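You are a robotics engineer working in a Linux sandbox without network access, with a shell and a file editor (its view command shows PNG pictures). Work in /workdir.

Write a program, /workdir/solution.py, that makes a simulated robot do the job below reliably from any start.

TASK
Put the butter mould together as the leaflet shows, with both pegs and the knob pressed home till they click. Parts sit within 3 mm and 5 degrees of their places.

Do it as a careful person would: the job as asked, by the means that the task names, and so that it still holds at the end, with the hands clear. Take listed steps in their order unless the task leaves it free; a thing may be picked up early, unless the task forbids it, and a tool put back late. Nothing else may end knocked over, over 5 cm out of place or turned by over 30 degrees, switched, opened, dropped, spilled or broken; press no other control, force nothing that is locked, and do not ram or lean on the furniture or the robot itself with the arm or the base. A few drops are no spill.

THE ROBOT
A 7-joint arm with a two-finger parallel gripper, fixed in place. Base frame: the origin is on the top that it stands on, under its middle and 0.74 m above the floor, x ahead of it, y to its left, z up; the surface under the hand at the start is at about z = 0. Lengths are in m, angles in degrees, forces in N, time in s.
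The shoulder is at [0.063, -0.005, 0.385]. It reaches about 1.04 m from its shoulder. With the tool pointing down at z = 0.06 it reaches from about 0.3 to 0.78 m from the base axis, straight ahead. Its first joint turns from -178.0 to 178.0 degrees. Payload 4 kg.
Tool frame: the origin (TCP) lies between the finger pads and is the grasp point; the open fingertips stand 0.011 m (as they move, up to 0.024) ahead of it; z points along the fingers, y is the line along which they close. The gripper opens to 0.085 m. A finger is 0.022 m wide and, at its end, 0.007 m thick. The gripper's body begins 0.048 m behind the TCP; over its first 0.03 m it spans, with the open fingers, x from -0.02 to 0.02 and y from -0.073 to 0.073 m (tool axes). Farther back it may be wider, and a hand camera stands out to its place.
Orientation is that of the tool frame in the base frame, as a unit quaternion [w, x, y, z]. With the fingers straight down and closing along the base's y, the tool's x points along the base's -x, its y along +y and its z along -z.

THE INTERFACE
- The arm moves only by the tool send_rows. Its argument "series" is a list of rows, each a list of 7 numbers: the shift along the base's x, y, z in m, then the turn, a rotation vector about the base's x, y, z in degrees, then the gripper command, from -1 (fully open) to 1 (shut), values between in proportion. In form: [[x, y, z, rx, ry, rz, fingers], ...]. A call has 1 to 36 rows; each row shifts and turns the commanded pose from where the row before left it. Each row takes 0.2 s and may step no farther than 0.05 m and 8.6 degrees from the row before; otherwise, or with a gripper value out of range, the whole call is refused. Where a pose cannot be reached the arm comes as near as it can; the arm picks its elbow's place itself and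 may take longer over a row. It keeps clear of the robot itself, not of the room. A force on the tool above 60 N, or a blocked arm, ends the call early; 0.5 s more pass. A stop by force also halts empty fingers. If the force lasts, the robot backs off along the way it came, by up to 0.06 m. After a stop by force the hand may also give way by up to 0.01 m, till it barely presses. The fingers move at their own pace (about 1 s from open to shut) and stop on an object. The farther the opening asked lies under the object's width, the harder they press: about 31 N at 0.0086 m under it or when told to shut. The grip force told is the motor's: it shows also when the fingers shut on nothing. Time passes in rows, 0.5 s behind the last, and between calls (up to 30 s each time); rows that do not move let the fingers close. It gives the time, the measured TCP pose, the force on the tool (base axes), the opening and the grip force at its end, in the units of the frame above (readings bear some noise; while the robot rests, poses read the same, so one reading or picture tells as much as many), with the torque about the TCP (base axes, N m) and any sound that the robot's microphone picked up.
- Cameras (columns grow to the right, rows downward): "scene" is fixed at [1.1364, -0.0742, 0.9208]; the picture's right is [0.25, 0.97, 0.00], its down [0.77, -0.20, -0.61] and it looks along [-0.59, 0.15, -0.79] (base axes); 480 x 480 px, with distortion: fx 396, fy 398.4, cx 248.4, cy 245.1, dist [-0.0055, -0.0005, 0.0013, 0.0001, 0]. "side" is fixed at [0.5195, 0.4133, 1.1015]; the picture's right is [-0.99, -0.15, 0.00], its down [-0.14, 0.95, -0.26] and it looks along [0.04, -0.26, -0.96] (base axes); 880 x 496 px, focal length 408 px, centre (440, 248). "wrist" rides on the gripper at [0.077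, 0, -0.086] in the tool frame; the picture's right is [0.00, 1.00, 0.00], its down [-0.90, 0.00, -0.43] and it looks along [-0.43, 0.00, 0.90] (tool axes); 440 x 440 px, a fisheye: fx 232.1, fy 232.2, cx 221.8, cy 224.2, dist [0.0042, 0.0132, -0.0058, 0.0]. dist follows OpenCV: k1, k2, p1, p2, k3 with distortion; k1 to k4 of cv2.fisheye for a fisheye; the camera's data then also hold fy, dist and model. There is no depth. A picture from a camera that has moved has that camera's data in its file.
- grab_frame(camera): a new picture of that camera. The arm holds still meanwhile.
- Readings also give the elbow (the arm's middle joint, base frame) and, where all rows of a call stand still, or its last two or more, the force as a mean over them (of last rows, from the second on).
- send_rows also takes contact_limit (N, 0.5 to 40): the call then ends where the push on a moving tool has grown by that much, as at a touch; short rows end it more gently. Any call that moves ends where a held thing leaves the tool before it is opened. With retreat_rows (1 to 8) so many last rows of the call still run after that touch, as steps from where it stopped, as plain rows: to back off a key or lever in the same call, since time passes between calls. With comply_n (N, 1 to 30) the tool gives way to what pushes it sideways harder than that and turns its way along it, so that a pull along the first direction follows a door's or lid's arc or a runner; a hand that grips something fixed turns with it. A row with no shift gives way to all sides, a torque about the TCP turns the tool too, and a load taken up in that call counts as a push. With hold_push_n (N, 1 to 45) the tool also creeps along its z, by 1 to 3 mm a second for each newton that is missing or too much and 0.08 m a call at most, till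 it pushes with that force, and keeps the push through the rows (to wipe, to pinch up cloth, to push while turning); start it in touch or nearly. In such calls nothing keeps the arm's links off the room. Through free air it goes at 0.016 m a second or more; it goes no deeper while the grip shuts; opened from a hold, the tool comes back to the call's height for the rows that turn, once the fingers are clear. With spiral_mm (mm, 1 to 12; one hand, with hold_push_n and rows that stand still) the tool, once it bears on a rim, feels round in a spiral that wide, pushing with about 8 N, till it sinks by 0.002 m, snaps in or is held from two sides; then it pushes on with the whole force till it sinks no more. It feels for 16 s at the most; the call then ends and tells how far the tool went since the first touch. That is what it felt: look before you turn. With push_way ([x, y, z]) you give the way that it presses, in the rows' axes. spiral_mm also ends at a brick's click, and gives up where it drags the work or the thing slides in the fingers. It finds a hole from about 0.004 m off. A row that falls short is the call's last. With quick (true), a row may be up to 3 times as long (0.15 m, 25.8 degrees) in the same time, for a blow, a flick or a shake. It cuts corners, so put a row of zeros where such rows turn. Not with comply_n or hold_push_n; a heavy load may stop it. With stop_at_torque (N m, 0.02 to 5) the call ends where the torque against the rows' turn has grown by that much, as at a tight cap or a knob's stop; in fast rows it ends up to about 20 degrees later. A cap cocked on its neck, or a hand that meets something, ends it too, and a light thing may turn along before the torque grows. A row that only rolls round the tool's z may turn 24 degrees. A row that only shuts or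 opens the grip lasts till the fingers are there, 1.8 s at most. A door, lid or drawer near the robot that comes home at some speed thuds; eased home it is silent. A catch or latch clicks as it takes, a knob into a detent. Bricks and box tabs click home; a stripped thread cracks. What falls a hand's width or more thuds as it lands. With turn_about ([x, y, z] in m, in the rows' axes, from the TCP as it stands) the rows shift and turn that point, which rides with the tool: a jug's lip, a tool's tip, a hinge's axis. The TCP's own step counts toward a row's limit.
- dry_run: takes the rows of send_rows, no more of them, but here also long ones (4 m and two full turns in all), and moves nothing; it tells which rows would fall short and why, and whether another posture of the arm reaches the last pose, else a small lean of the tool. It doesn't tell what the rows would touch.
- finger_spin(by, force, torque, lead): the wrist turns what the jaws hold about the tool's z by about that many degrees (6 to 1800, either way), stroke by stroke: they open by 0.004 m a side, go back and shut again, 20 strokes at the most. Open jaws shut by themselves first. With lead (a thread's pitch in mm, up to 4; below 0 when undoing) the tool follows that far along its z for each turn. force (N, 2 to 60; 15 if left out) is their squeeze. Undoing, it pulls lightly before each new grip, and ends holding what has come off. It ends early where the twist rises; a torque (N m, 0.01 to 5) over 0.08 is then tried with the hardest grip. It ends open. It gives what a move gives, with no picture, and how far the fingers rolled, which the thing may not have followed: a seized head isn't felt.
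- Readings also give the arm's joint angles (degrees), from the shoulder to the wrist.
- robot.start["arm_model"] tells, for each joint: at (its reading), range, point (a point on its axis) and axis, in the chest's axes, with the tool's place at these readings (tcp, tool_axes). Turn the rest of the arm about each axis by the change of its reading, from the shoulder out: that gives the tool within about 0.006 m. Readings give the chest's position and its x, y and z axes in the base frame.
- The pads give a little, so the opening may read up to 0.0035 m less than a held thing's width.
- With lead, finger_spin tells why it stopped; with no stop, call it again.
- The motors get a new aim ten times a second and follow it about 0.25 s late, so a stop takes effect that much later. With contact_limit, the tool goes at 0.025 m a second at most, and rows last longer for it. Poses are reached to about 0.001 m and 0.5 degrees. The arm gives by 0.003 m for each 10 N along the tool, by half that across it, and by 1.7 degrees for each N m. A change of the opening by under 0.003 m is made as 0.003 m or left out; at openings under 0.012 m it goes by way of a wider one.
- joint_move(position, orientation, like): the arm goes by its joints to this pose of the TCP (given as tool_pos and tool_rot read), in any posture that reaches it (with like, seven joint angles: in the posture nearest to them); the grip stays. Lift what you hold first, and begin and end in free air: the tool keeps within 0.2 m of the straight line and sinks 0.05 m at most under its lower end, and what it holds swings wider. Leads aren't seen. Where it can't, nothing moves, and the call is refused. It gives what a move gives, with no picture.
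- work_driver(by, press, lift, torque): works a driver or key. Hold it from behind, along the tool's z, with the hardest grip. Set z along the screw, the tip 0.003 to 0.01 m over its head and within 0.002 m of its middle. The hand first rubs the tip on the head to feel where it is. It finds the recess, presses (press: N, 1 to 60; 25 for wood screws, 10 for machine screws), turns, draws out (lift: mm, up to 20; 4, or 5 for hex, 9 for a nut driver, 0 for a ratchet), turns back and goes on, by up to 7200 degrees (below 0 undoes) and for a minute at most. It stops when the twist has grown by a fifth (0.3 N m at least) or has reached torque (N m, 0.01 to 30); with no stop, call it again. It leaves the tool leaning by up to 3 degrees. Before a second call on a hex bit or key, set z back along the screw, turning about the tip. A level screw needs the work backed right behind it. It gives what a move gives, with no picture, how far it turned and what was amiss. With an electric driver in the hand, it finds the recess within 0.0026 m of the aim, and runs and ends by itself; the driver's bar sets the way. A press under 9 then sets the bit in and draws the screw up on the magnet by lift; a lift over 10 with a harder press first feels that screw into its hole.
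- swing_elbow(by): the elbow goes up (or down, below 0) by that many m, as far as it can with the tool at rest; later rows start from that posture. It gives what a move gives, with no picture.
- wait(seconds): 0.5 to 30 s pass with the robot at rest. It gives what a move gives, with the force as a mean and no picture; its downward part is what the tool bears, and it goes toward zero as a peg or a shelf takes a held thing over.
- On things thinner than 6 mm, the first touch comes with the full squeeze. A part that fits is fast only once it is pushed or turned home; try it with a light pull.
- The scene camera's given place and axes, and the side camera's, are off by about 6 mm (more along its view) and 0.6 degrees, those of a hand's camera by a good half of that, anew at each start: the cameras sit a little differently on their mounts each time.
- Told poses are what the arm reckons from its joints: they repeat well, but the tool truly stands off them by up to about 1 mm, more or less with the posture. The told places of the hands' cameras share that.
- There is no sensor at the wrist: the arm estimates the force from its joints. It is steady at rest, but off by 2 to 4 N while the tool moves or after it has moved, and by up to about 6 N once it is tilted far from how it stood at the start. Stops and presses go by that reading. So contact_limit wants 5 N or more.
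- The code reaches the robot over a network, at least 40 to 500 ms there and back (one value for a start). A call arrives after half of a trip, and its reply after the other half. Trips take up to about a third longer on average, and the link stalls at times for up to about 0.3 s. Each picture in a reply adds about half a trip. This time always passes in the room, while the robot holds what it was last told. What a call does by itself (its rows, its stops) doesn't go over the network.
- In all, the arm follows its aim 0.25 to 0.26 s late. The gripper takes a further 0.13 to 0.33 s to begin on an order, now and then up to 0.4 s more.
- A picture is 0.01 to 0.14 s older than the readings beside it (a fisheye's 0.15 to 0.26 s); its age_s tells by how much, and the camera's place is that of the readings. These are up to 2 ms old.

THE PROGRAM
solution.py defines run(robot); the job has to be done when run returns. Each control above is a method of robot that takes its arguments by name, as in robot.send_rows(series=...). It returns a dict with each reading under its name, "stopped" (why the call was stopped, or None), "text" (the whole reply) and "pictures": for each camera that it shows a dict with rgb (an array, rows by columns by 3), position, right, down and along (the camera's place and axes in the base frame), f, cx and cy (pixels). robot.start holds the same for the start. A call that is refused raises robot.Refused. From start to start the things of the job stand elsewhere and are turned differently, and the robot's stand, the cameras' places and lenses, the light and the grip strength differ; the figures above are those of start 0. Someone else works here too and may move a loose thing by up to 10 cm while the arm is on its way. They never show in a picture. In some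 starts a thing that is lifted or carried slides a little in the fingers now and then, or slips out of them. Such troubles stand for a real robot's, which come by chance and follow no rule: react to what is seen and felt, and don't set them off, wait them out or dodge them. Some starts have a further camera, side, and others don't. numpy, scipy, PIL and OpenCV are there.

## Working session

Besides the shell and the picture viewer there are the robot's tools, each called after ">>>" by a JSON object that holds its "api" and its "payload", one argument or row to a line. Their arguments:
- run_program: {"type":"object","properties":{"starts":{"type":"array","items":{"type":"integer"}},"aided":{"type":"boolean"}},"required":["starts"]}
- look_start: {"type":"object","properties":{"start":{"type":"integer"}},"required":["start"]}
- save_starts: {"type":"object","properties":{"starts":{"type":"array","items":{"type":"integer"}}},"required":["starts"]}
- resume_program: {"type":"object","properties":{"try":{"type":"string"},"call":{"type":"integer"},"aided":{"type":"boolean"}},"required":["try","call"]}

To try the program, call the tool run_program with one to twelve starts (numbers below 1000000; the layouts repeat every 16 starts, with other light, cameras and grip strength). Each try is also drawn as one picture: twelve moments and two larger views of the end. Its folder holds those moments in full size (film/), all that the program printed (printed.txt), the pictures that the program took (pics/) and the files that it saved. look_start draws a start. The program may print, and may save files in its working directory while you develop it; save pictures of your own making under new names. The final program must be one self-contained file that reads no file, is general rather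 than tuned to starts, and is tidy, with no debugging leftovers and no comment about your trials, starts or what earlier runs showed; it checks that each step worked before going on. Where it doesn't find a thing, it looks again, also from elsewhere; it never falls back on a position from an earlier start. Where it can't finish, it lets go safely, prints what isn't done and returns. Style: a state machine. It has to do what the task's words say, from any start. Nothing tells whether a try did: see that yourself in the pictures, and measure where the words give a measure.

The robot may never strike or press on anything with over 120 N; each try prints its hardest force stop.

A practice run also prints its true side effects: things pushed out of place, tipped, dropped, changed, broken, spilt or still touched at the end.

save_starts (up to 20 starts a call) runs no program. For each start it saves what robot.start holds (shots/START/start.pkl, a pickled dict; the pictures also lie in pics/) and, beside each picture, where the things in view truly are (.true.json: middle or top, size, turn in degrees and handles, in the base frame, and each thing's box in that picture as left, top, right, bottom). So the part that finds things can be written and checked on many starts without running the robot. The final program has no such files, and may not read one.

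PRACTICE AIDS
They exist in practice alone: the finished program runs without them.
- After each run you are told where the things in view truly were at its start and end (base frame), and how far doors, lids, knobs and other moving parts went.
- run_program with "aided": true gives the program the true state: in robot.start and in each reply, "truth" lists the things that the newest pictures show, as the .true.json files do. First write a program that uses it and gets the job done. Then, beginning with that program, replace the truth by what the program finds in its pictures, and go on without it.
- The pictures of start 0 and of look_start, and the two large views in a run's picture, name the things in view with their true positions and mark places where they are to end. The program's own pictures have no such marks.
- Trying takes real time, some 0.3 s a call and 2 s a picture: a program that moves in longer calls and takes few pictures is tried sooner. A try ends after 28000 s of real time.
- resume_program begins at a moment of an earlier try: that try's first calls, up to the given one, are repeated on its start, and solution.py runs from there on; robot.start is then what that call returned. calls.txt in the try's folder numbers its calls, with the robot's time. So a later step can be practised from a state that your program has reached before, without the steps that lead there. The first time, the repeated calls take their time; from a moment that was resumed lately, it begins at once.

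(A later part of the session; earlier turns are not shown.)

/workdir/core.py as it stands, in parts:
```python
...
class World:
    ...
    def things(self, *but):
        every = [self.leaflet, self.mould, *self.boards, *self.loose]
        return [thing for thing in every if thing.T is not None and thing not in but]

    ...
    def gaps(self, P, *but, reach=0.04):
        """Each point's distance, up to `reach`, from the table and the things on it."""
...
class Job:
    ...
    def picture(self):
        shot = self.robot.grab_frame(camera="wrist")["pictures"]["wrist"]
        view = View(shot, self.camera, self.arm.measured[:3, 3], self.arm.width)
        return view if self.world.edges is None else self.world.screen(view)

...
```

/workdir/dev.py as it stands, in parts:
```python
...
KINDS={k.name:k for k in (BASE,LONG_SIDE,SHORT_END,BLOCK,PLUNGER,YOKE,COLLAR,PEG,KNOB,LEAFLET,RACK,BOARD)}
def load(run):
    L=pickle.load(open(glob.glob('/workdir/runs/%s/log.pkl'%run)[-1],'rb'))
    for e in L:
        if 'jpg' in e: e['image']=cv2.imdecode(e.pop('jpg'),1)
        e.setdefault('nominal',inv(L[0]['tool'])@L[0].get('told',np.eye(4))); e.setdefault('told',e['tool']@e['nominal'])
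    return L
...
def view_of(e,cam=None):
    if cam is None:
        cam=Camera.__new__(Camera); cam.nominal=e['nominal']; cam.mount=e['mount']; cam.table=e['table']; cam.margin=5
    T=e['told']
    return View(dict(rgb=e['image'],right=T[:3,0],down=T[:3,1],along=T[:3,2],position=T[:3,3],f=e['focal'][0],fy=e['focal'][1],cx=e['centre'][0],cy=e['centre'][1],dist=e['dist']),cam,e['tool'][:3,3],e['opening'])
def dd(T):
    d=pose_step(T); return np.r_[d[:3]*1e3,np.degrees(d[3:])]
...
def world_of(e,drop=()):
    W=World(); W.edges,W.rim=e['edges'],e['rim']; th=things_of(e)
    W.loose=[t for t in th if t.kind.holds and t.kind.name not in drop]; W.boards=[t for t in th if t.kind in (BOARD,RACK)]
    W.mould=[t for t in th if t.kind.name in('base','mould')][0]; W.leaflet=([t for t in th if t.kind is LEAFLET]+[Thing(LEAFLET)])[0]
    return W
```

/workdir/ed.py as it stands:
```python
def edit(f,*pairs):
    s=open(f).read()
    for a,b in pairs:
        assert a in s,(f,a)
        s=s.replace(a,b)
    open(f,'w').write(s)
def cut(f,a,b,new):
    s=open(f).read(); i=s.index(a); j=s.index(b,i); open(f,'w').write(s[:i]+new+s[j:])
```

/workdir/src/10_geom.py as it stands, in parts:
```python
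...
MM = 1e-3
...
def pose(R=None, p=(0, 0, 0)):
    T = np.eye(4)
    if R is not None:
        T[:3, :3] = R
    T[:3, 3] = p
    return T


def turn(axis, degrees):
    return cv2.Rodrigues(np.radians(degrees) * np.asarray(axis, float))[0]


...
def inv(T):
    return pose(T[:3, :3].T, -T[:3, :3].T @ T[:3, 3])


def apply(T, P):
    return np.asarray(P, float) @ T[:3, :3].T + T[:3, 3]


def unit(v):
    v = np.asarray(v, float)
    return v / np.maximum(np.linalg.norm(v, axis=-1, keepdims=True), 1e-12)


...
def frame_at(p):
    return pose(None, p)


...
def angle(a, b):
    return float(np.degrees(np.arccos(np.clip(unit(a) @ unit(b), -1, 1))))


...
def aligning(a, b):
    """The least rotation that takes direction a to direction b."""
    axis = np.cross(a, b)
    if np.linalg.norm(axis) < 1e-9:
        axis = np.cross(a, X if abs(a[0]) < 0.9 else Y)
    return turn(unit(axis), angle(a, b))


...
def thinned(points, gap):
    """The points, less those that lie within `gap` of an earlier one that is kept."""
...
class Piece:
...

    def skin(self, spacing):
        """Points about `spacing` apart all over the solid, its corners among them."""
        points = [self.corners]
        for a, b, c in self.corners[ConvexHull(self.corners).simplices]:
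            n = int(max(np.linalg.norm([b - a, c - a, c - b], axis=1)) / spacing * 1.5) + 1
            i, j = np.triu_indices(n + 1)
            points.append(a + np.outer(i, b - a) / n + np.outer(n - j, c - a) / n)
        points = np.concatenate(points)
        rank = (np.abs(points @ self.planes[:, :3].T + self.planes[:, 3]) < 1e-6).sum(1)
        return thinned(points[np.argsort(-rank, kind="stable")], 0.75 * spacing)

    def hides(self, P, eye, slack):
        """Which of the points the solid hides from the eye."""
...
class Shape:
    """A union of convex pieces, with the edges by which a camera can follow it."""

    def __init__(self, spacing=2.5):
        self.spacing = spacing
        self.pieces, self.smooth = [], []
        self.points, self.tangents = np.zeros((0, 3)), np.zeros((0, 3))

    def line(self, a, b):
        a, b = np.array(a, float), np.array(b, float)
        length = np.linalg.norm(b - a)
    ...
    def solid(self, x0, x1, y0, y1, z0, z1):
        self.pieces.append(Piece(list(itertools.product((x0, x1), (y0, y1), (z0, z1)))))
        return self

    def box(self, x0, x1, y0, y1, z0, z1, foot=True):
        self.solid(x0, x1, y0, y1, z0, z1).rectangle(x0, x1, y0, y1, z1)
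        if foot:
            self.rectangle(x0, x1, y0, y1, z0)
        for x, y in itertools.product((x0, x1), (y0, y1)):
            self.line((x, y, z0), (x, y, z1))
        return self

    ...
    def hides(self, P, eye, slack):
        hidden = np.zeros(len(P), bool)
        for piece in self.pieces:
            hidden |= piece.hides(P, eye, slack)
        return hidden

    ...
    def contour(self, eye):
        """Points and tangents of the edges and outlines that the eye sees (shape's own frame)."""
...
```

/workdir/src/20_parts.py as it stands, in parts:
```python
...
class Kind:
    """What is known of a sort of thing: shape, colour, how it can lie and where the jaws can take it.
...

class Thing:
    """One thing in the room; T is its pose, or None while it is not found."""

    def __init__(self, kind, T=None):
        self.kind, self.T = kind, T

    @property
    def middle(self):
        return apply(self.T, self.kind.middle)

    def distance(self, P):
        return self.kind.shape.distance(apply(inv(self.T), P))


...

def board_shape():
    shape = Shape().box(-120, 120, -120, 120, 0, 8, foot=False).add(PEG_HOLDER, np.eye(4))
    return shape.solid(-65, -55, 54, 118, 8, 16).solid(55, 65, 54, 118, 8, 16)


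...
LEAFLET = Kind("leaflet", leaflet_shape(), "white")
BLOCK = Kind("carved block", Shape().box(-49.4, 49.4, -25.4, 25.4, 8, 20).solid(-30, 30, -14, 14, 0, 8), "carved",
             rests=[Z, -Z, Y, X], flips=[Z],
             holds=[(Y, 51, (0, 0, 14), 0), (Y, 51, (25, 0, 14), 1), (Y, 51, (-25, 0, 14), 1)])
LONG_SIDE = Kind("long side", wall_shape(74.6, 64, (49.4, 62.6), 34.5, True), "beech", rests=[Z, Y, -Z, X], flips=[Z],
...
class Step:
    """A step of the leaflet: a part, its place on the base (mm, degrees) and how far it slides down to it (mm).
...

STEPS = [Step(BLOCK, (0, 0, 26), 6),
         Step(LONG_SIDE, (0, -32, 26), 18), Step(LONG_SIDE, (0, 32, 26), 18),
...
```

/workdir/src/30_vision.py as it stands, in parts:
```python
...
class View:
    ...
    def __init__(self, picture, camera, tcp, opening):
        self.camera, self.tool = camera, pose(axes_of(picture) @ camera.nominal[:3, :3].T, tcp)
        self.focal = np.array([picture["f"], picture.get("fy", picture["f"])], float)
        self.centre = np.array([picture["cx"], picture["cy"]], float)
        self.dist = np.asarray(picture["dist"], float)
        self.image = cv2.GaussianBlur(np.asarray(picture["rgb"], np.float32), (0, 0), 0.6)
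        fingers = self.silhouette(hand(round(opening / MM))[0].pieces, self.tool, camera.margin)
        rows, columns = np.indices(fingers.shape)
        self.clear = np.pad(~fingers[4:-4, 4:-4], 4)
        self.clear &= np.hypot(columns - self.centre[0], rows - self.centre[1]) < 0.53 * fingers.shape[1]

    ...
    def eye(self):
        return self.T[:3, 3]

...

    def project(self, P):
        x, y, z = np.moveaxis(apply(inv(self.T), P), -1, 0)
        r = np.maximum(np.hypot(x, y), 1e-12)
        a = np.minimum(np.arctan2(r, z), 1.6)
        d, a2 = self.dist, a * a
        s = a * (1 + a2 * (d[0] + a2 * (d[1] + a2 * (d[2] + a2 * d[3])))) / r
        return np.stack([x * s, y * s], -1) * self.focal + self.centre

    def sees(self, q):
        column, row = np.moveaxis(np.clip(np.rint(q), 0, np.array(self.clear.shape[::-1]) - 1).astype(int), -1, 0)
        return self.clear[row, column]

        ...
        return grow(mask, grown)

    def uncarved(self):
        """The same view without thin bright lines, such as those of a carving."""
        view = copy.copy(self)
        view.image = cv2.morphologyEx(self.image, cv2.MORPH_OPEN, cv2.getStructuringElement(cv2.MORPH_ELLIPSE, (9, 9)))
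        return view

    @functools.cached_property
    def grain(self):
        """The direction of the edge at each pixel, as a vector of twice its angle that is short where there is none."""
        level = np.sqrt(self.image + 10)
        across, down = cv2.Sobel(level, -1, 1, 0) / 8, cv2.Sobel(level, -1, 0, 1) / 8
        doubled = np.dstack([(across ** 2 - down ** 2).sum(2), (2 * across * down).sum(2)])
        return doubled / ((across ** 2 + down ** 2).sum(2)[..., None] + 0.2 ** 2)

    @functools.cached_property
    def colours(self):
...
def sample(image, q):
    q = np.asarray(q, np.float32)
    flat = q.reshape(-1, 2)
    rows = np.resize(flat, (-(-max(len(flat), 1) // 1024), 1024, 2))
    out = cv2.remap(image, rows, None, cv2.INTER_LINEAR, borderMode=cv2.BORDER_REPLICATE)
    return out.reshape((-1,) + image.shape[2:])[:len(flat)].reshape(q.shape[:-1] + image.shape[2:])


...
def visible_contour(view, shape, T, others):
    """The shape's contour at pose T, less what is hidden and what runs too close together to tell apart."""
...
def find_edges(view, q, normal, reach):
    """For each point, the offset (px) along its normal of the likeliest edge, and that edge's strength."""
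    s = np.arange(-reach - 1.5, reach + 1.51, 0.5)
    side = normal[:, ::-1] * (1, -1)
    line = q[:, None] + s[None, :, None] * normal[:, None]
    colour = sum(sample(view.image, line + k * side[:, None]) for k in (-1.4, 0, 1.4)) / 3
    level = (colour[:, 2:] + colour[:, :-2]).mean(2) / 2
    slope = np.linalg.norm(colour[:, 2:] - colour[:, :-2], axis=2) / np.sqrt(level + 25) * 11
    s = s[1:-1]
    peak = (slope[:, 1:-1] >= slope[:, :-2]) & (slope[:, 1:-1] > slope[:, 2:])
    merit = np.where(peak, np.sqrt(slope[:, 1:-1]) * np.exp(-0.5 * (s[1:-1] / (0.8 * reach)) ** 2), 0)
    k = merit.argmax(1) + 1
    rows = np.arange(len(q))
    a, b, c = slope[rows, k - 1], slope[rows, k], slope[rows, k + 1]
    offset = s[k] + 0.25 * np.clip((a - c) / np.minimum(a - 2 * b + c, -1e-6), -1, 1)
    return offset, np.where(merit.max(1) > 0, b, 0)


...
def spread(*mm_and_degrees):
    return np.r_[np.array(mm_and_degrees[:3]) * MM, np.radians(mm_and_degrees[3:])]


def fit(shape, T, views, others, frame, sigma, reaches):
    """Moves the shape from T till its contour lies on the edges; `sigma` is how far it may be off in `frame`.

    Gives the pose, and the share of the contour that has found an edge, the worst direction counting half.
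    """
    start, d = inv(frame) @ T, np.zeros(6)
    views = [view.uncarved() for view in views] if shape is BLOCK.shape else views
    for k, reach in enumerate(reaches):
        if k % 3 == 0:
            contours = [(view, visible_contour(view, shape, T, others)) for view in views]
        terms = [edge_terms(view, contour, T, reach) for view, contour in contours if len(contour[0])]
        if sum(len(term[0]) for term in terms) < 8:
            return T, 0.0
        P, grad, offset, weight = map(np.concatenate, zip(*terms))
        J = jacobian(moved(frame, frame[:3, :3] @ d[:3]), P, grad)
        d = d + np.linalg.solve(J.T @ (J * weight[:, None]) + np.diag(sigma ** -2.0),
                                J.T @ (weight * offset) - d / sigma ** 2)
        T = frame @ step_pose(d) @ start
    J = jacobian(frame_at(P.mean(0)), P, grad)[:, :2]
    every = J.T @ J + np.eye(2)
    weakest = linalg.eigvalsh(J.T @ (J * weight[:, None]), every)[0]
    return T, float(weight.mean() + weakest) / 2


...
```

View /workdir/v/a.jpg

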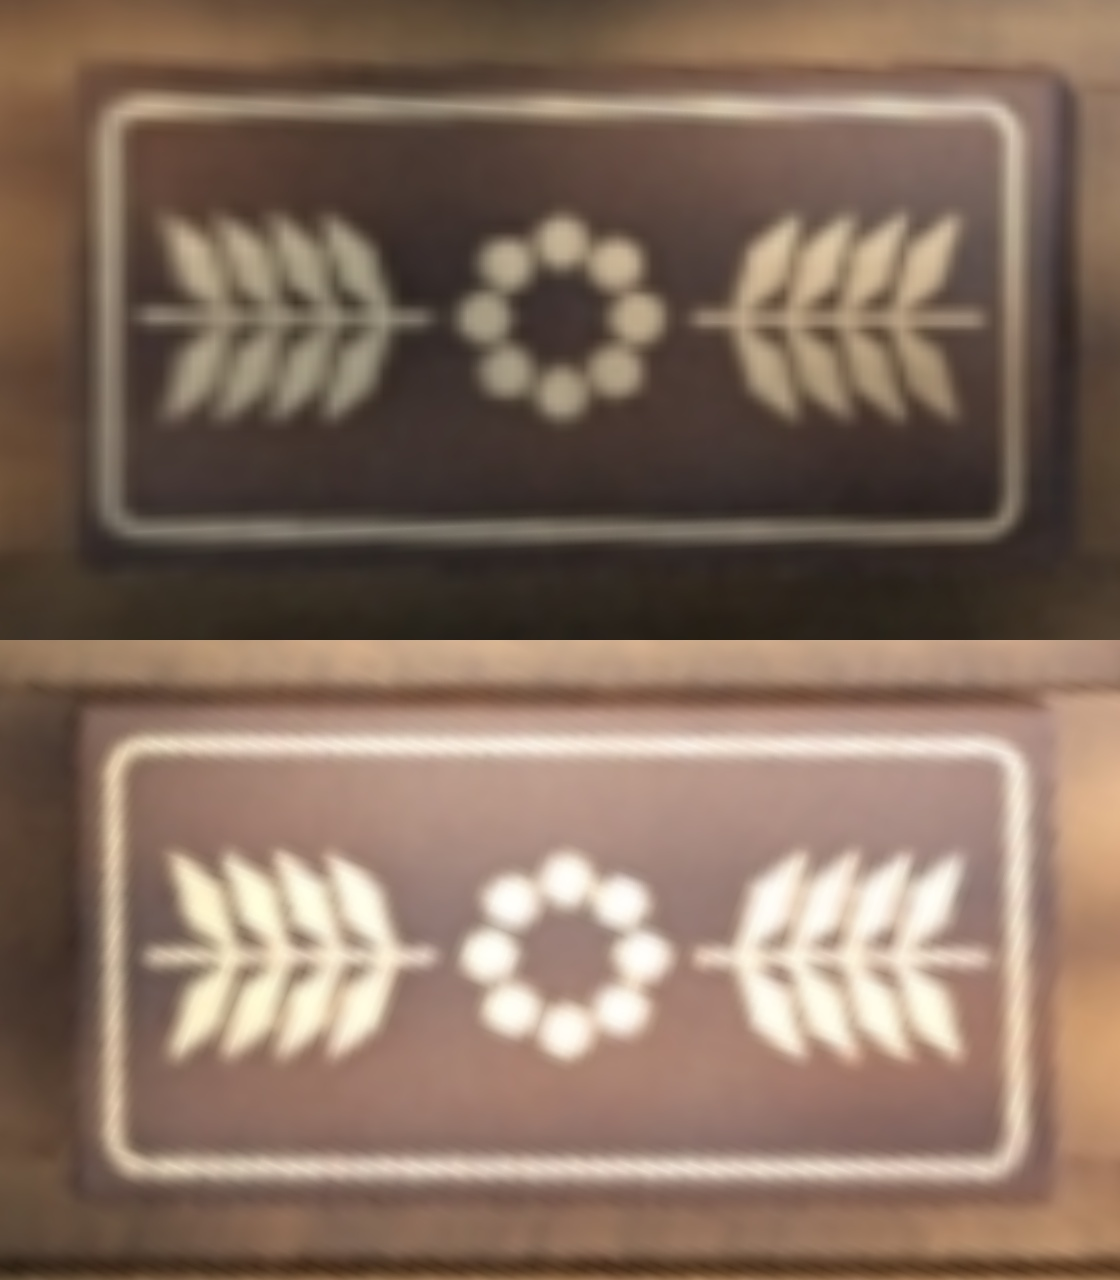

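```bash
cd /workdir && cat > e1.py <<'E'
from ed import *
edit('src/10_geom.py',
('''    """A union of convex pieces, with the edges by which a camera can follow it."""
''','''    """A union of convex pieces, with the edges by which a camera can follow it; `inlay` has its thin bright lines."""
'''),
('''        self.pieces, self.smooth = [], []
''','''        self.pieces, self.smooth, self.inlay = [], [], None
'''))
edit('src/20_parts.py',
('''def board_shape():''','''def block_shape():
    shape = Shape().box(-49.4, 49.4, -25.4, 25.4, 8, 20).solid(-30, 30, -14, 14, 0, 8)
    shape.inlay = Shape().solid(-49.4, 49.4, -25.4, 25.4, 8, 20)
    for k in (-1, 1):
        shape.inlay.line((-43, k * 21.25, 20), (43, k * 21.25, 20)).line((k * 45.4, -19, 20), (k * 45.4, 19, 20))
    return shape


def board_shape():'''),
('''BLOCK = Kind("carved block", Shape().box(-49.4, 49.4, -25.4, 25.4, 8, 20).solid(-30, 30, -14, 14, 0, 8), "carved",
             rests=[Z, -Z, Y, X], flips=[Z],
''','''BLOCK = Kind("carved block", block_shape(), "carved", rests=[Z, -Z, Y, X], flips=[Z],
'''),
('Step(BLOCK, (0, 0, 26), 6),','Step(BLOCK, (0, 0, 26), 6, early=(0, 1.5, 3)),'))
edit('src/30_vision.py',
('''        self.image = cv2.GaussianBlur(np.asarray(picture["rgb"], np.float32), (0, 0), 0.6)
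''','''        self.image, self.lined = cv2.GaussianBlur(np.asarray(picture["rgb"], np.float32), (0, 0), 0.6), False
'''),
('''    def project(self, P):
        x, y, z = np.moveaxis(apply(inv(self.T), P), -1, 0)
        r = np.maximum(np.hypot(x, y), 1e-12)
        a = np.minimum(np.arctan2(r, z), 1.6)
        d, a2 = self.dist, a * a
        s = a * (1 + a2 * (d[0] + a2 * (d[1] + a2 * (d[2] + a2 * d[3])))) / r
        return np.stack([x * s, y * s], -1) * self.focal + self.centre
''','''    def lens(self, a):
        d, a2 = self.dist, a * a
        return a * (1 + a2 * (d[0] + a2 * (d[1] + a2 * (d[2] + a2 * d[3]))))

    def project(self, P):
        x, y, z = np.moveaxis(apply(inv(self.T), P), -1, 0)
        r = np.maximum(np.hypot(x, y), 1e-12)
        s = self.lens(np.minimum(np.arctan2(r, z), 1.6)) / r
        return np.stack([x * s, y * s], -1) * self.focal + self.centre

    def rays(self, q):
        m, angles = (q - self.centre) / self.focal, np.linspace(0, 1.5, 200)
        a = np.interp(np.linalg.norm(m, axis=1), self.lens(angles), angles)
        return np.c_[unit(m) * np.sin(a)[:, None], np.cos(a)] @ self.T[:3, :3].T
'''))
cut('src/30_vision.py','    def uncarved(self):','    @functools.cached_property\n    def colours','''    def parted(self):
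        """The same view without its thin bright lines, and with nothing but them."""
        plain, lines = copy.copy(self), copy.copy(self)
        plain.image = cv2.morphologyEx(self.image, cv2.MORPH_OPEN, cv2.getStructuringElement(cv2.MORPH_ELLIPSE, (9, 9)))
        lines.image, lines.lined = self.image - plain.image, True
        return plain, lines

    @functools.cached_property
    def slopes(self):
        """The squared slope at each pixel, as a vector of twice its angle and as a number."""
        level = np.sqrt(self.image + 10)
        across, down = cv2.Sobel(level, -1, 1, 0) / 8, cv2.Sobel(level, -1, 0, 1) / 8
        return np.dstack([(across ** 2 - down ** 2).sum(2), (2 * across * down).sum(2)]), (across ** 2 + down ** 2).sum(2)

    @functools.cached_property
    def grain(self):
        """The direction of the edge at each pixel, as a vector of twice its angle that is short where there is none."""
        return self.slopes[0] / (self.slopes[1][..., None] + 0.2 ** 2)

    @functools.cached_property
    def edges(self):
        """The places and normals of the picture's edge points, and a map that numbers the nearest at each half pixel."""
        doubled = cv2.GaussianBlur(self.slopes[0], (0, 0), 0.6)
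        strength = np.linalg.norm(doubled, axis=2) ** 0.5
        strong = (strength > 0.13) & self.clear
        a = np.arctan2(*doubled[strong].T[::-1]) / 2
        q, normal = np.argwhere(strong)[:, ::-1], np.c_[np.cos(a), np.sin(a)]
        before, here, after = (sample(strength, q + k * normal) for k in (-1, 0, 1))
        q = q + (0.5 * (before - after) / np.minimum(before - 2 * here + after, -1e-6))[:, None] * normal
        q, normal = (array[(here >= before) & (here > after)] for array in (q, normal))
        number = np.full(2 * np.array(strong.shape), -1)
        number[tuple(np.rint(2 * q).astype(int).T[::-1])] = np.arange(len(q))
        return q, normal, number[tuple(ndimage.distance_transform_edt(number < 0, None, False, True))]

''')
edit('src/30_vision.py',
('''    s = s[1:-1]
''','''    s, slope = s[1:-1], 0.35 * level if view.lined else slope
'''),
('''    views = [view.uncarved() for view in views] if shape is BLOCK.shape else views
''','''    pairs = [pair for view in views
             for pair in (zip(view.parted(), (shape, shape.inlay)) if shape.inlay else [(view, shape)])]
'''),
('''            contours = [(view, visible_contour(view, shape, T, others)) for view in views]
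''','''            contours = [(view, visible_contour(view, drawn, T, others)) for view, drawn in pairs]
'''))
open('src/32_relief.py','w').write('''# ---------------------------------------------------------------- seeing in depth

def agreement(view, q, normal, P, other):
    """How well the other view shows each of the view's edge points at each of its possible places P, and if it sees them."""
    middle = P[:, P.shape[1] // 2]

    def carried(step):
        ray = view.rays(q + step)
        return other.project(view.eye + ray * (middle[:, 2:] - view.eye[2]) / ray[:, 2:]) - other.project(middle)

    along, across = unit(carried(normal[:, ::-1] * (1, -1))), carried(normal)
    theirs, facing, nearest = other.edges
    u = other.project(P)
    k = nearest[tuple(np.clip(np.rint(2 * u), 0, np.array(nearest.shape[::-1]) - 1).astype(int).T[::-1])].T
    off = u - theirs[k]
    gap = np.abs((off * facing[k]).sum(2)) + np.maximum(np.linalg.norm(off, axis=2) - 1.2, 0)
    like = np.exp(-0.5 * (gap / 0.8) ** 2 - 0.5 * ((facing[k] * along[:, None]).sum(2) / 0.3) ** 2)
    i, j = np.nonzero(like > 0.03)
    sides = []
    for side in (-2.2, 2.2):
        ratio = np.log((sample(other.image, u[i, j] + side * across[i]) + 12) / (sample(view.image, q + side * normal)[i] + 12))
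        sides.append(np.exp(-0.5 * (ratio.mean(1) / 0.2) ** 2 - 1.5 * ratio.var(1) / 0.08 ** 2))
    like[i, j] *= 0.25 + 0.5 * np.maximum(*sides) + 0.25 * np.minimum(*sides)
    return like * other.sees(u), other.sees(u)


def triangulate(view, views, p, reach, gaps):
    """The points in space, within reach of p, at which the view's edges meet those of the other views."""
    q, normal = (array[::2] for array in view.edges[:2])
    ray = view.rays(q)
    near = (np.linalg.norm(np.cross(ray, p - view.eye), axis=1) < reach) & (ray[:, 2] < -0.4)
    q, normal, ray = q[near], normal[near], ray[near]
    drops = 1 / np.linspace(1 / (view.eye[2] + 4 * MM), 1 / max(view.eye[2] - 0.17, 0.1), 140)
    P = view.eye - ray[:, None] * (drops / ray[:, 2:])[..., None]
    votes, voters = np.sum([agreement(view, q, normal, P, other) for other in views if other is not view], axis=0)
    score = votes / np.maximum(voters, max(len(views) - 2, 2))
    peak = (score == ndimage.maximum_filter1d(score, 9, axis=1)) & (score > 0.2)
    merit = np.zeros(score.shape)
    if peak.any():
        gap = gaps(P[peak])
        merit[peak] = score[peak] + 0.2 * (np.abs(gap) < 2.5 * MM) - (gap < -2.5 * MM)
    second, best = np.sort(merit, axis=1)[:, -2:].T
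    return P[np.arange(len(P)), merit.argmax(1)][best > np.maximum(0.45, second + 0.1)]


class Relief:
    """The points of a scene that several views agree on; `strange` ones lie on nothing that is known."""

    def __init__(self, views, p, reach, gaps):
        clouds = [triangulate(view, views, p, reach, gaps) for view in views]
        self.sights = [(view.eye, cloud[::2]) for view, cloud in zip(views, clouds)]
        points = np.concatenate(clouds + [p[None]])
        points = points[gaps(points) > 2.5 * MM]
        company = cKDTree(points).query_ball_point(points, 3 * MM, return_length=True)
        self.strange = thinned(points[company > 3], 2.5 * MM)

    def match(self, kind, T):
        """The share of the strange points round about that the thing explains, less that of what it would have hidden."""
        local = apply(inv(T), self.strange)
        explained = (np.abs(kind.shape.distance(local)) < 2 * MM).sum()
        about = (np.linalg.norm(local - kind.middle, axis=1) < 1.3 * kind.radius + 0.01).sum()
        hidden = [cloud[kind.shape.hides(apply(inv(T), cloud), apply(inv(T), eye), 1.5 * MM)] for eye, cloud in self.sights]
        hidden = np.concatenate(hidden)
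        against = (kind.shape.distance(apply(inv(T), hidden)) > 2 * MM).sum() + 0.3 * len(hidden)
        return float((explained - against) / (about + against + kind.radius / (2.5 * MM)))

    def propose(self, kind, count, tries=1200):
        """Poses that lay the thing's surface on the strange points, found by closing in from many random ones."""
        if len(self.strange) < 6:
            return []
        random, skin = np.random.default_rng(0), kind.shape.skin(2 * MM, finest=60)
        tree, cloud = cKDTree(skin), self.strange
        seeds = cloud[random.integers(len(cloud), size=tries)]
        near = np.linalg.norm(cloud - seeds[:, None], axis=2) < 1.5 * kind.radius
        chosen = np.argsort(random.random(near.shape) - near, axis=1)[:, :60]
        P, used = cloud[chosen], np.take_along_axis(near, chosen, 1)
        R = Rotation.from_quat(random.normal(size=(tries, 4))).as_matrix()
        at = (P * used[..., None]).sum(1) / used.sum(1)[:, None] - R @ kind.middle
        for k, width in enumerate(np.geomspace(0.4 * kind.radius, 1.5 * MM, 30)):
            distance, nearest = tree.query((P - at[:, None]) @ R)
            weight = used / (1 + (distance / width) ** 2) ** 2
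            share = weight[..., None] / weight.sum(1)[:, None, None]
            mine, theirs = (share * skin[nearest]).sum(1), (share * P).sum(1)
            U, _, V = np.linalg.svd((share * (P - theirs[:, None])).transpose(0, 2, 1) @ (skin[nearest] - mine[:, None]))
            U[:, :, 2] *= np.linalg.det(U @ V)[:, None]
            R = U @ V
            at = theirs - (R @ mine[..., None])[..., 0]
            if k in (12, 20):
                best = np.argsort(-weight.sum(1) / used.sum(1) * near.sum(1))[:len(R) // 2]
                P, used, near, R, at = (array[best] for array in (P, used, near, R, at))
        poses = []
        for T in sorted((pose(*pair) for pair in zip(R, at)), key=lambda T: -self.match(kind, T)):
            if len(poses) < count and all(np.any(np.array(kind.apart(T, other)) > (5 * MM, 8)) for other in poses):
                poses.append(T)
        return poses
''')
edit('src/10_geom.py',('''    def skin(self, spacing):
        spacing = max(spacing, max(piece.radius for piece in self.pieces) / 16)
''','''    def skin(self, spacing, finest=16):
        spacing = max(spacing, max(piece.radius for piece in self.pieces) / finest)
'''))
edit('src/20_parts.py',('''

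class Thing:''','''
    def apart(self, A, B):
        """The distance and the angle between two poses, leaving out what makes no difference to the thing."""
        return (np.linalg.norm(apply(A, self.middle) - apply(B, self.middle)),
                min(angle(A[:3, 2], (B @ flip)[:3, 2]) if self.round else apart(A, B @ flip)[1] for flip in self.flips))


class Thing:'''))
E
python e1.py && cat build.py && python build.py && cat > r1.py <<'E'
from dev import *
import time,sys,tools
L=load(sys.argv[1]); ns=list(map(int,sys.argv[2].split(','))); e=L[ns[-1]]; kind=KINDS[sys.argv[3]]
W=world_of(e,sys.argv[3:]); cam=view_of(e).camera; V=[view_of(L[n],cam) for n in ns]
t0=time.time(); R=Relief(V,W.mould.middle,0.17,W.gaps); print(time.time()-t0,len(R.strange))
t0=time.time(); ps=R.propose(kind,12); print(time.time()-t0)
for T in ps:
    U,s=fit(kind.shape,T,V,W.things(),frame_at(apply(T,kind.middle)),spread(3,3,2,2,2,3),(8,7,6,5,4,3,2.5))
    print('%.2f'%R.match(kind,T),dd(inv(W.mould.T)@T).round(1),'-> %.2f %.2f'%(s,R.match(kind,U)),dd(inv(W.mould.T)@U).round(1))
E
python r1.py 015_start1 70,71,74,75,81,82 yoke; python r1.py 017_start47 26,27,28,32,33,39 "carved block"
```

```text
import glob,sys
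s='\n\n'.join(open(f).read() for f in sorted(glob.glob('/workdir/src/*.py')))
open('/workdir/core.py','w').write(s)
5.569441556930542 180
1.8752024173736572
-0.25 [-62.5   0.9  90.9  -1.5  -0.5  -2.4] -> 0.16 -0.23 [-64.    3.6  90.9   1.    0.6  -3.8]
-0.29 [-56.7  -0.1  91.2  -2.   -0.9  -4.3] -> 0.14 -0.28 [-57.    2.4  92.2   0.1  -1.1  -4.6]
-0.36 [-71.    1.1  92.6   2.5  -3.2  -4.5] -> 0.09 -0.32 [-70.6   3.4  92.8   7.2  -2.   -4.8]
-0.36 [-54.9   1.7 103.  178.   11.1   1. ] -> 0.07 -0.37 [ -51.3    1.9  102.9 -179.5  -12.4    1. ]
-0.36 [-56.1  -3.6  91.2  -0.7  -0.9   4.8] -> 0.07 -0.36 [-57.3  -2.9  90.    2.1  -1.8   3.8]
-0.38 [-62.4  -1.4  92.1  -3.5   4.  169.5] -> 0.06 -0.37 [-60.3  -1.3  91.8  -0.7   2.8 170.1]
-0.39 [-62.    0.8 103.4 175.3  17.7   0.5] -> 0.09 -0.37 [-61.3   0.9 102.4 176.3  18.    0.2]
-0.39 [-64.2   2.1  93.5  23.7  -1.7  -9.9] -> 0.06 -0.42 [-60.7   1.5  95.7  22.7  -0.2 -10.2]
-0.39 [ -66.8    2.8  108.    -9.  -171.5    7.7] -> 0.07 -0.41 [ -67.8    2.7  107.6   -9.  -174.7    4.6]
-0.39 [-65.7   1.4  92.3   7.9  -2.6 -15.2] -> 0.06 -0.39 [-64.9   1.1  92.6   6.9  -1.8 -15.3]
-0.40 [ -57.9    1.2  107.3  -10.9 -172.4    4.4] -> 0.08 -0.52 [ -56.5    0.5  109.5   -9.7 -170.6    4.6]
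-0.41 [ -58.2   -4.9  106.5  -24.9 -170.6  -43.1] -> 0.07 -0.45 [ -56.3   -5.   107.3  -23.8 -171.9  -38.7]
6.806227445602417 197
1.764392375946045
0.16 [  -6.5   -2.2   54.5    1.5 -179.6   -2. ] -> 0.38 -0.19 [  -0.4   -1.8   51.1    0.8 -179.2   -2.7]
0.09 [  0.2  -0.5  54.7 179.5  11.2  -0.2] -> 0.30 0.15 [  1.6  -0.8  53.  178.1   2.2  -3.2]
0.05 [   4.9   -5.8   54.9 -178.2    1.3    1.4] -> 0.38 0.10 [  1.8  -1.9  53.1 179.6   0.7  -3.4]
0.05 [ -6.1   7.8  52.7 158.8   0.6   6.4] -> 0.27 -0.29 [ -0.1   2.7  54.4 165.7   0.3   1.7]
0.04 [ -13.6   -2.4   54.4  -11.1 -179.4   -1.4] -> 0.11 -0.43 [ -10.8   -2.4   59.9   -8.4 -175.9    2.1]
0.01 [-12.3  -0.4  54.9 177.8  10.4   0. ] -> 0.15 -0.27 [-10.5  -0.9  56.5 176.5   3.8  -2.8]
0.01 [ -3.8  -4.6  54.6 -19.8 178.4   1.8] -> 0.12 -0.04 [ -0.5  -4.   55.4 -18.8 178.5   1.6]
-0.01 [  -4.4   -7.6   54.1  -14.4 -178.9   -5.5] -> 0.13 -0.06 [  -0.3   -8.3   53.4  -13.3 -177.5   -6.1]
-0.03 [ -17.3   -9.    52.5 -159.1    7.1   -8. ] -> 0.07 -0.18 [ -15.    -7.6   55.9 -162.7    6.2  -12.9]
-0.04 [  -3.    -2.    54.7  -24.8 -178.3    2.6] -> 0.11 -0.13 [  -0.7   -2.7   55.1  -23.8 -176.7    1. ]
-0.05 [ -4.1  -8.6  54.2  -3.  172.9  30.3] -> 0.24 -0.18 [  0.2  -4.7  53.1  -0.4 176.9  25.6]
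-0.06 [   5.4   -4.4   54.9 -177.4  -24.1    0.3] -> 0.12 -0.11 [   4.    -5.2   55.2 -177.3  -22.7   -1.9]
```

```bash
cd /workdir && cat > e2.py <<'E'
from ed import *
edit('src/10_geom.py',('''    def skin(self, spacing, finest=16):
        spacing = max(spacing, max(piece.radius for piece in self.pieces) / finest)
''','''    def skin(self, spacing):
        spacing = max(spacing, max(piece.radius for piece in self.pieces) / 16)
'''))
s=open('src/32_relief.py').read(); i=s.index('    def match(self')
s=s[:i]+'''    def match(self, kind, T):
        """The share of the strange points round about that the thing explains, less that of what it would have hidden."""
        back = inv(T)
        local = apply(back, self.strange)
        explained = (np.abs(kind.shape.distance(local)) < 2 * MM).sum()
        about = (np.linalg.norm(local - kind.middle, axis=1) < 1.3 * kind.radius + 0.01).sum()
        against = sum(kind.shape.hides(apply(back, cloud), apply(back, eye), 1.5 * MM).sum() for eye, cloud in self.sights) / 3
        return float((explained - against) / (about + against + kind.radius / (2.5 * MM)))

    def close_in(self, kind, up, random, tries=120):
        """Lays the edges that the thing shows from `up` on the strange points, from many random beginnings.

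        Gives the poses, each with the number of points that it has caught.
        """
        shapes = [kind.shape] + [kind.shape.inlay] * bool(kind.shape.inlay)
        edges = np.concatenate([shape.contour(kind.middle + 0.25 * up)[0] for shape in shapes])
        tree, cloud = cKDTree(edges), self.strange
        near = np.linalg.norm(cloud - cloud[random.integers(len(cloud), size=tries), None], axis=2) < 1.5 * kind.radius
        chosen = np.argsort(random.random(near.shape) - near, axis=1)[:, :80]
        P, used = cloud[chosen], np.take_along_axis(near, chosen, 1)
        R = np.array([turn(Z, yaw) for yaw in np.linspace(0, 360, tries, endpoint=False)]) @ aligning(up, Z)
        anchors = edges.mean(0) + random.random((tries, 1)) ** 2 * (random.choice(edges, tries) - edges.mean(0))
        at = (P * used[..., None]).sum(1) / used.sum(1)[:, None] - np.einsum("nij,nj->ni", R, anchors)
        for width in np.geomspace(0.3 * kind.radius, 1.5 * MM, 30):
            distance, nearest = tree.query((P - at[:, None]) @ R)
            weight = used / (1 + (distance / width) ** 2) ** 2
            share = weight[..., None] / weight.sum(1)[:, None, None]
            mine, theirs = (share * edges[nearest]).sum(1), (share * P).sum(1)
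            U, _, V = np.linalg.svd((share * (P - theirs[:, None])).transpose(0, 2, 1) @ (edges[nearest] - mine[:, None]))
            U[:, :, 2] *= np.linalg.det(U @ V)[:, None]
            R = U @ V
            at = theirs - np.einsum("nij,nj->ni", R, mine)
        return list(zip(weight.sum(1) / used.sum(1) * near.sum(1), map(pose, R, at)))

    def propose(self, kind, count):
        """The poses, all unlike, at which the thing best explains the strange points."""
        if len(self.strange) < 6:
            return []
        ups = [unit(up) for up in itertools.product((1, 0, -1), repeat=3) if 0 < np.abs(up).sum() < 3]
        random, found = np.random.default_rng(0), []
        for up in ups:
            for _, T in sorted(self.close_in(kind, up, random), key=lambda entry: -entry[0])[:16]:
                found.append((self.match(kind, T), T))
        poses = []
        for _, T in sorted(found, key=lambda entry: -entry[0]):
            if len(poses) < count and all(np.any(np.array(kind.apart(T, other)) > (5 * MM, 8)) for other in poses):
                poses.append(T)
        return poses
'''
open('src/32_relief.py','w').write(s)
E
python e2.py && python build.py; python r1.py 015_start1 70,71,74,75,81,82 yoke | head -9; python r1.py 017_start47 26,27,28,32,33,39 "carved block" | head -9
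```

```text
6.073028564453125 180
2.8953499794006348
0.25 [-113.9   -3.3   77.1    5.8  120.   125.3] -> 0.10 0.18 [-113.4   -3.7   79.4    9.7  123.5  123.7]
0.23 [ -84.7    6.1   79.2   -9.8 -131.1  118.1] -> 0.09 0.21 [ -84.6    5.7   79.2   -8.1 -128.6  119. ]
0.23 [-107.    -4.6   78.5    6.7  121.1  125.2] -> 0.10 0.16 [-105.8   -5.1   80.4   10.5  124.1  124.5]
0.23 [-121.2   -3.2   75.9    4.3  120.6  124.2] -> 0.09 0.23 [-120.4   -3.    78.4    7.6  122.2  123.9]
0.23 [-91.2  -8.3  78.5 -92.    4.8  -6.9] -> 0.11 0.18 [-91.2  -7.8  79.2 -90.8   6.4  -4.8]
0.22 [-96.6   8.   79.1  95.9  -7.1  -4.5] -> 0.10 0.17 [-93.3   6.8  80.1  93.3  -5.3  -7. ]
0.22 [-76.7  -8.6  78.9   6.6 121.8 124.5] -> 0.10 0.19 [-77.8  -8.6  78.7   8.  122.3 125.4]
6.459513187408447 197
3.1308133602142334
0.57 [-2.8 -1.9 26.3 -1.1  0.2  0.5] -> 0.51 0.51 [ 0.3 -0.8 25.8 -1.3 -0.2  0.1]
0.50 [ 3.   1.  25.9 -0.9  0.8  4.6] -> 0.50 0.55 [ 0.5 -0.8 25.8 -1.4  0.8  0.3]
0.38 [ -1.5  -1.8  26.5  -0.7   1.  169. ] -> 0.30 0.51 [  0.4  -1.3  26.    0.4   1.6 178.5]
0.36 [  3.5   2.5  54.  178.1   5.5  -1.5] -> 0.33 0.29 [  1.8  -0.1  53.  178.4   1.3  -3.8]
0.35 [-10.1  -2.4  26.2  -2.7  -0.9  -6.2] -> 0.22 0.34 [-10.   -1.2  25.7  -2.5  -1.3  -0.1]
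0.33 [   1.6    0.2   22.    -1.3 -130.8  121.8] -> 0.25 0.31 [   0.9    0.9   22.7    1.7 -132.7  120.6]
0.32 [  0.7 -27.3  20.1   2.7 121.1 132.1] -> 0.09 0.16 [   0.3  -27.5   18.2   -4.  -120.7 -133.2]
```

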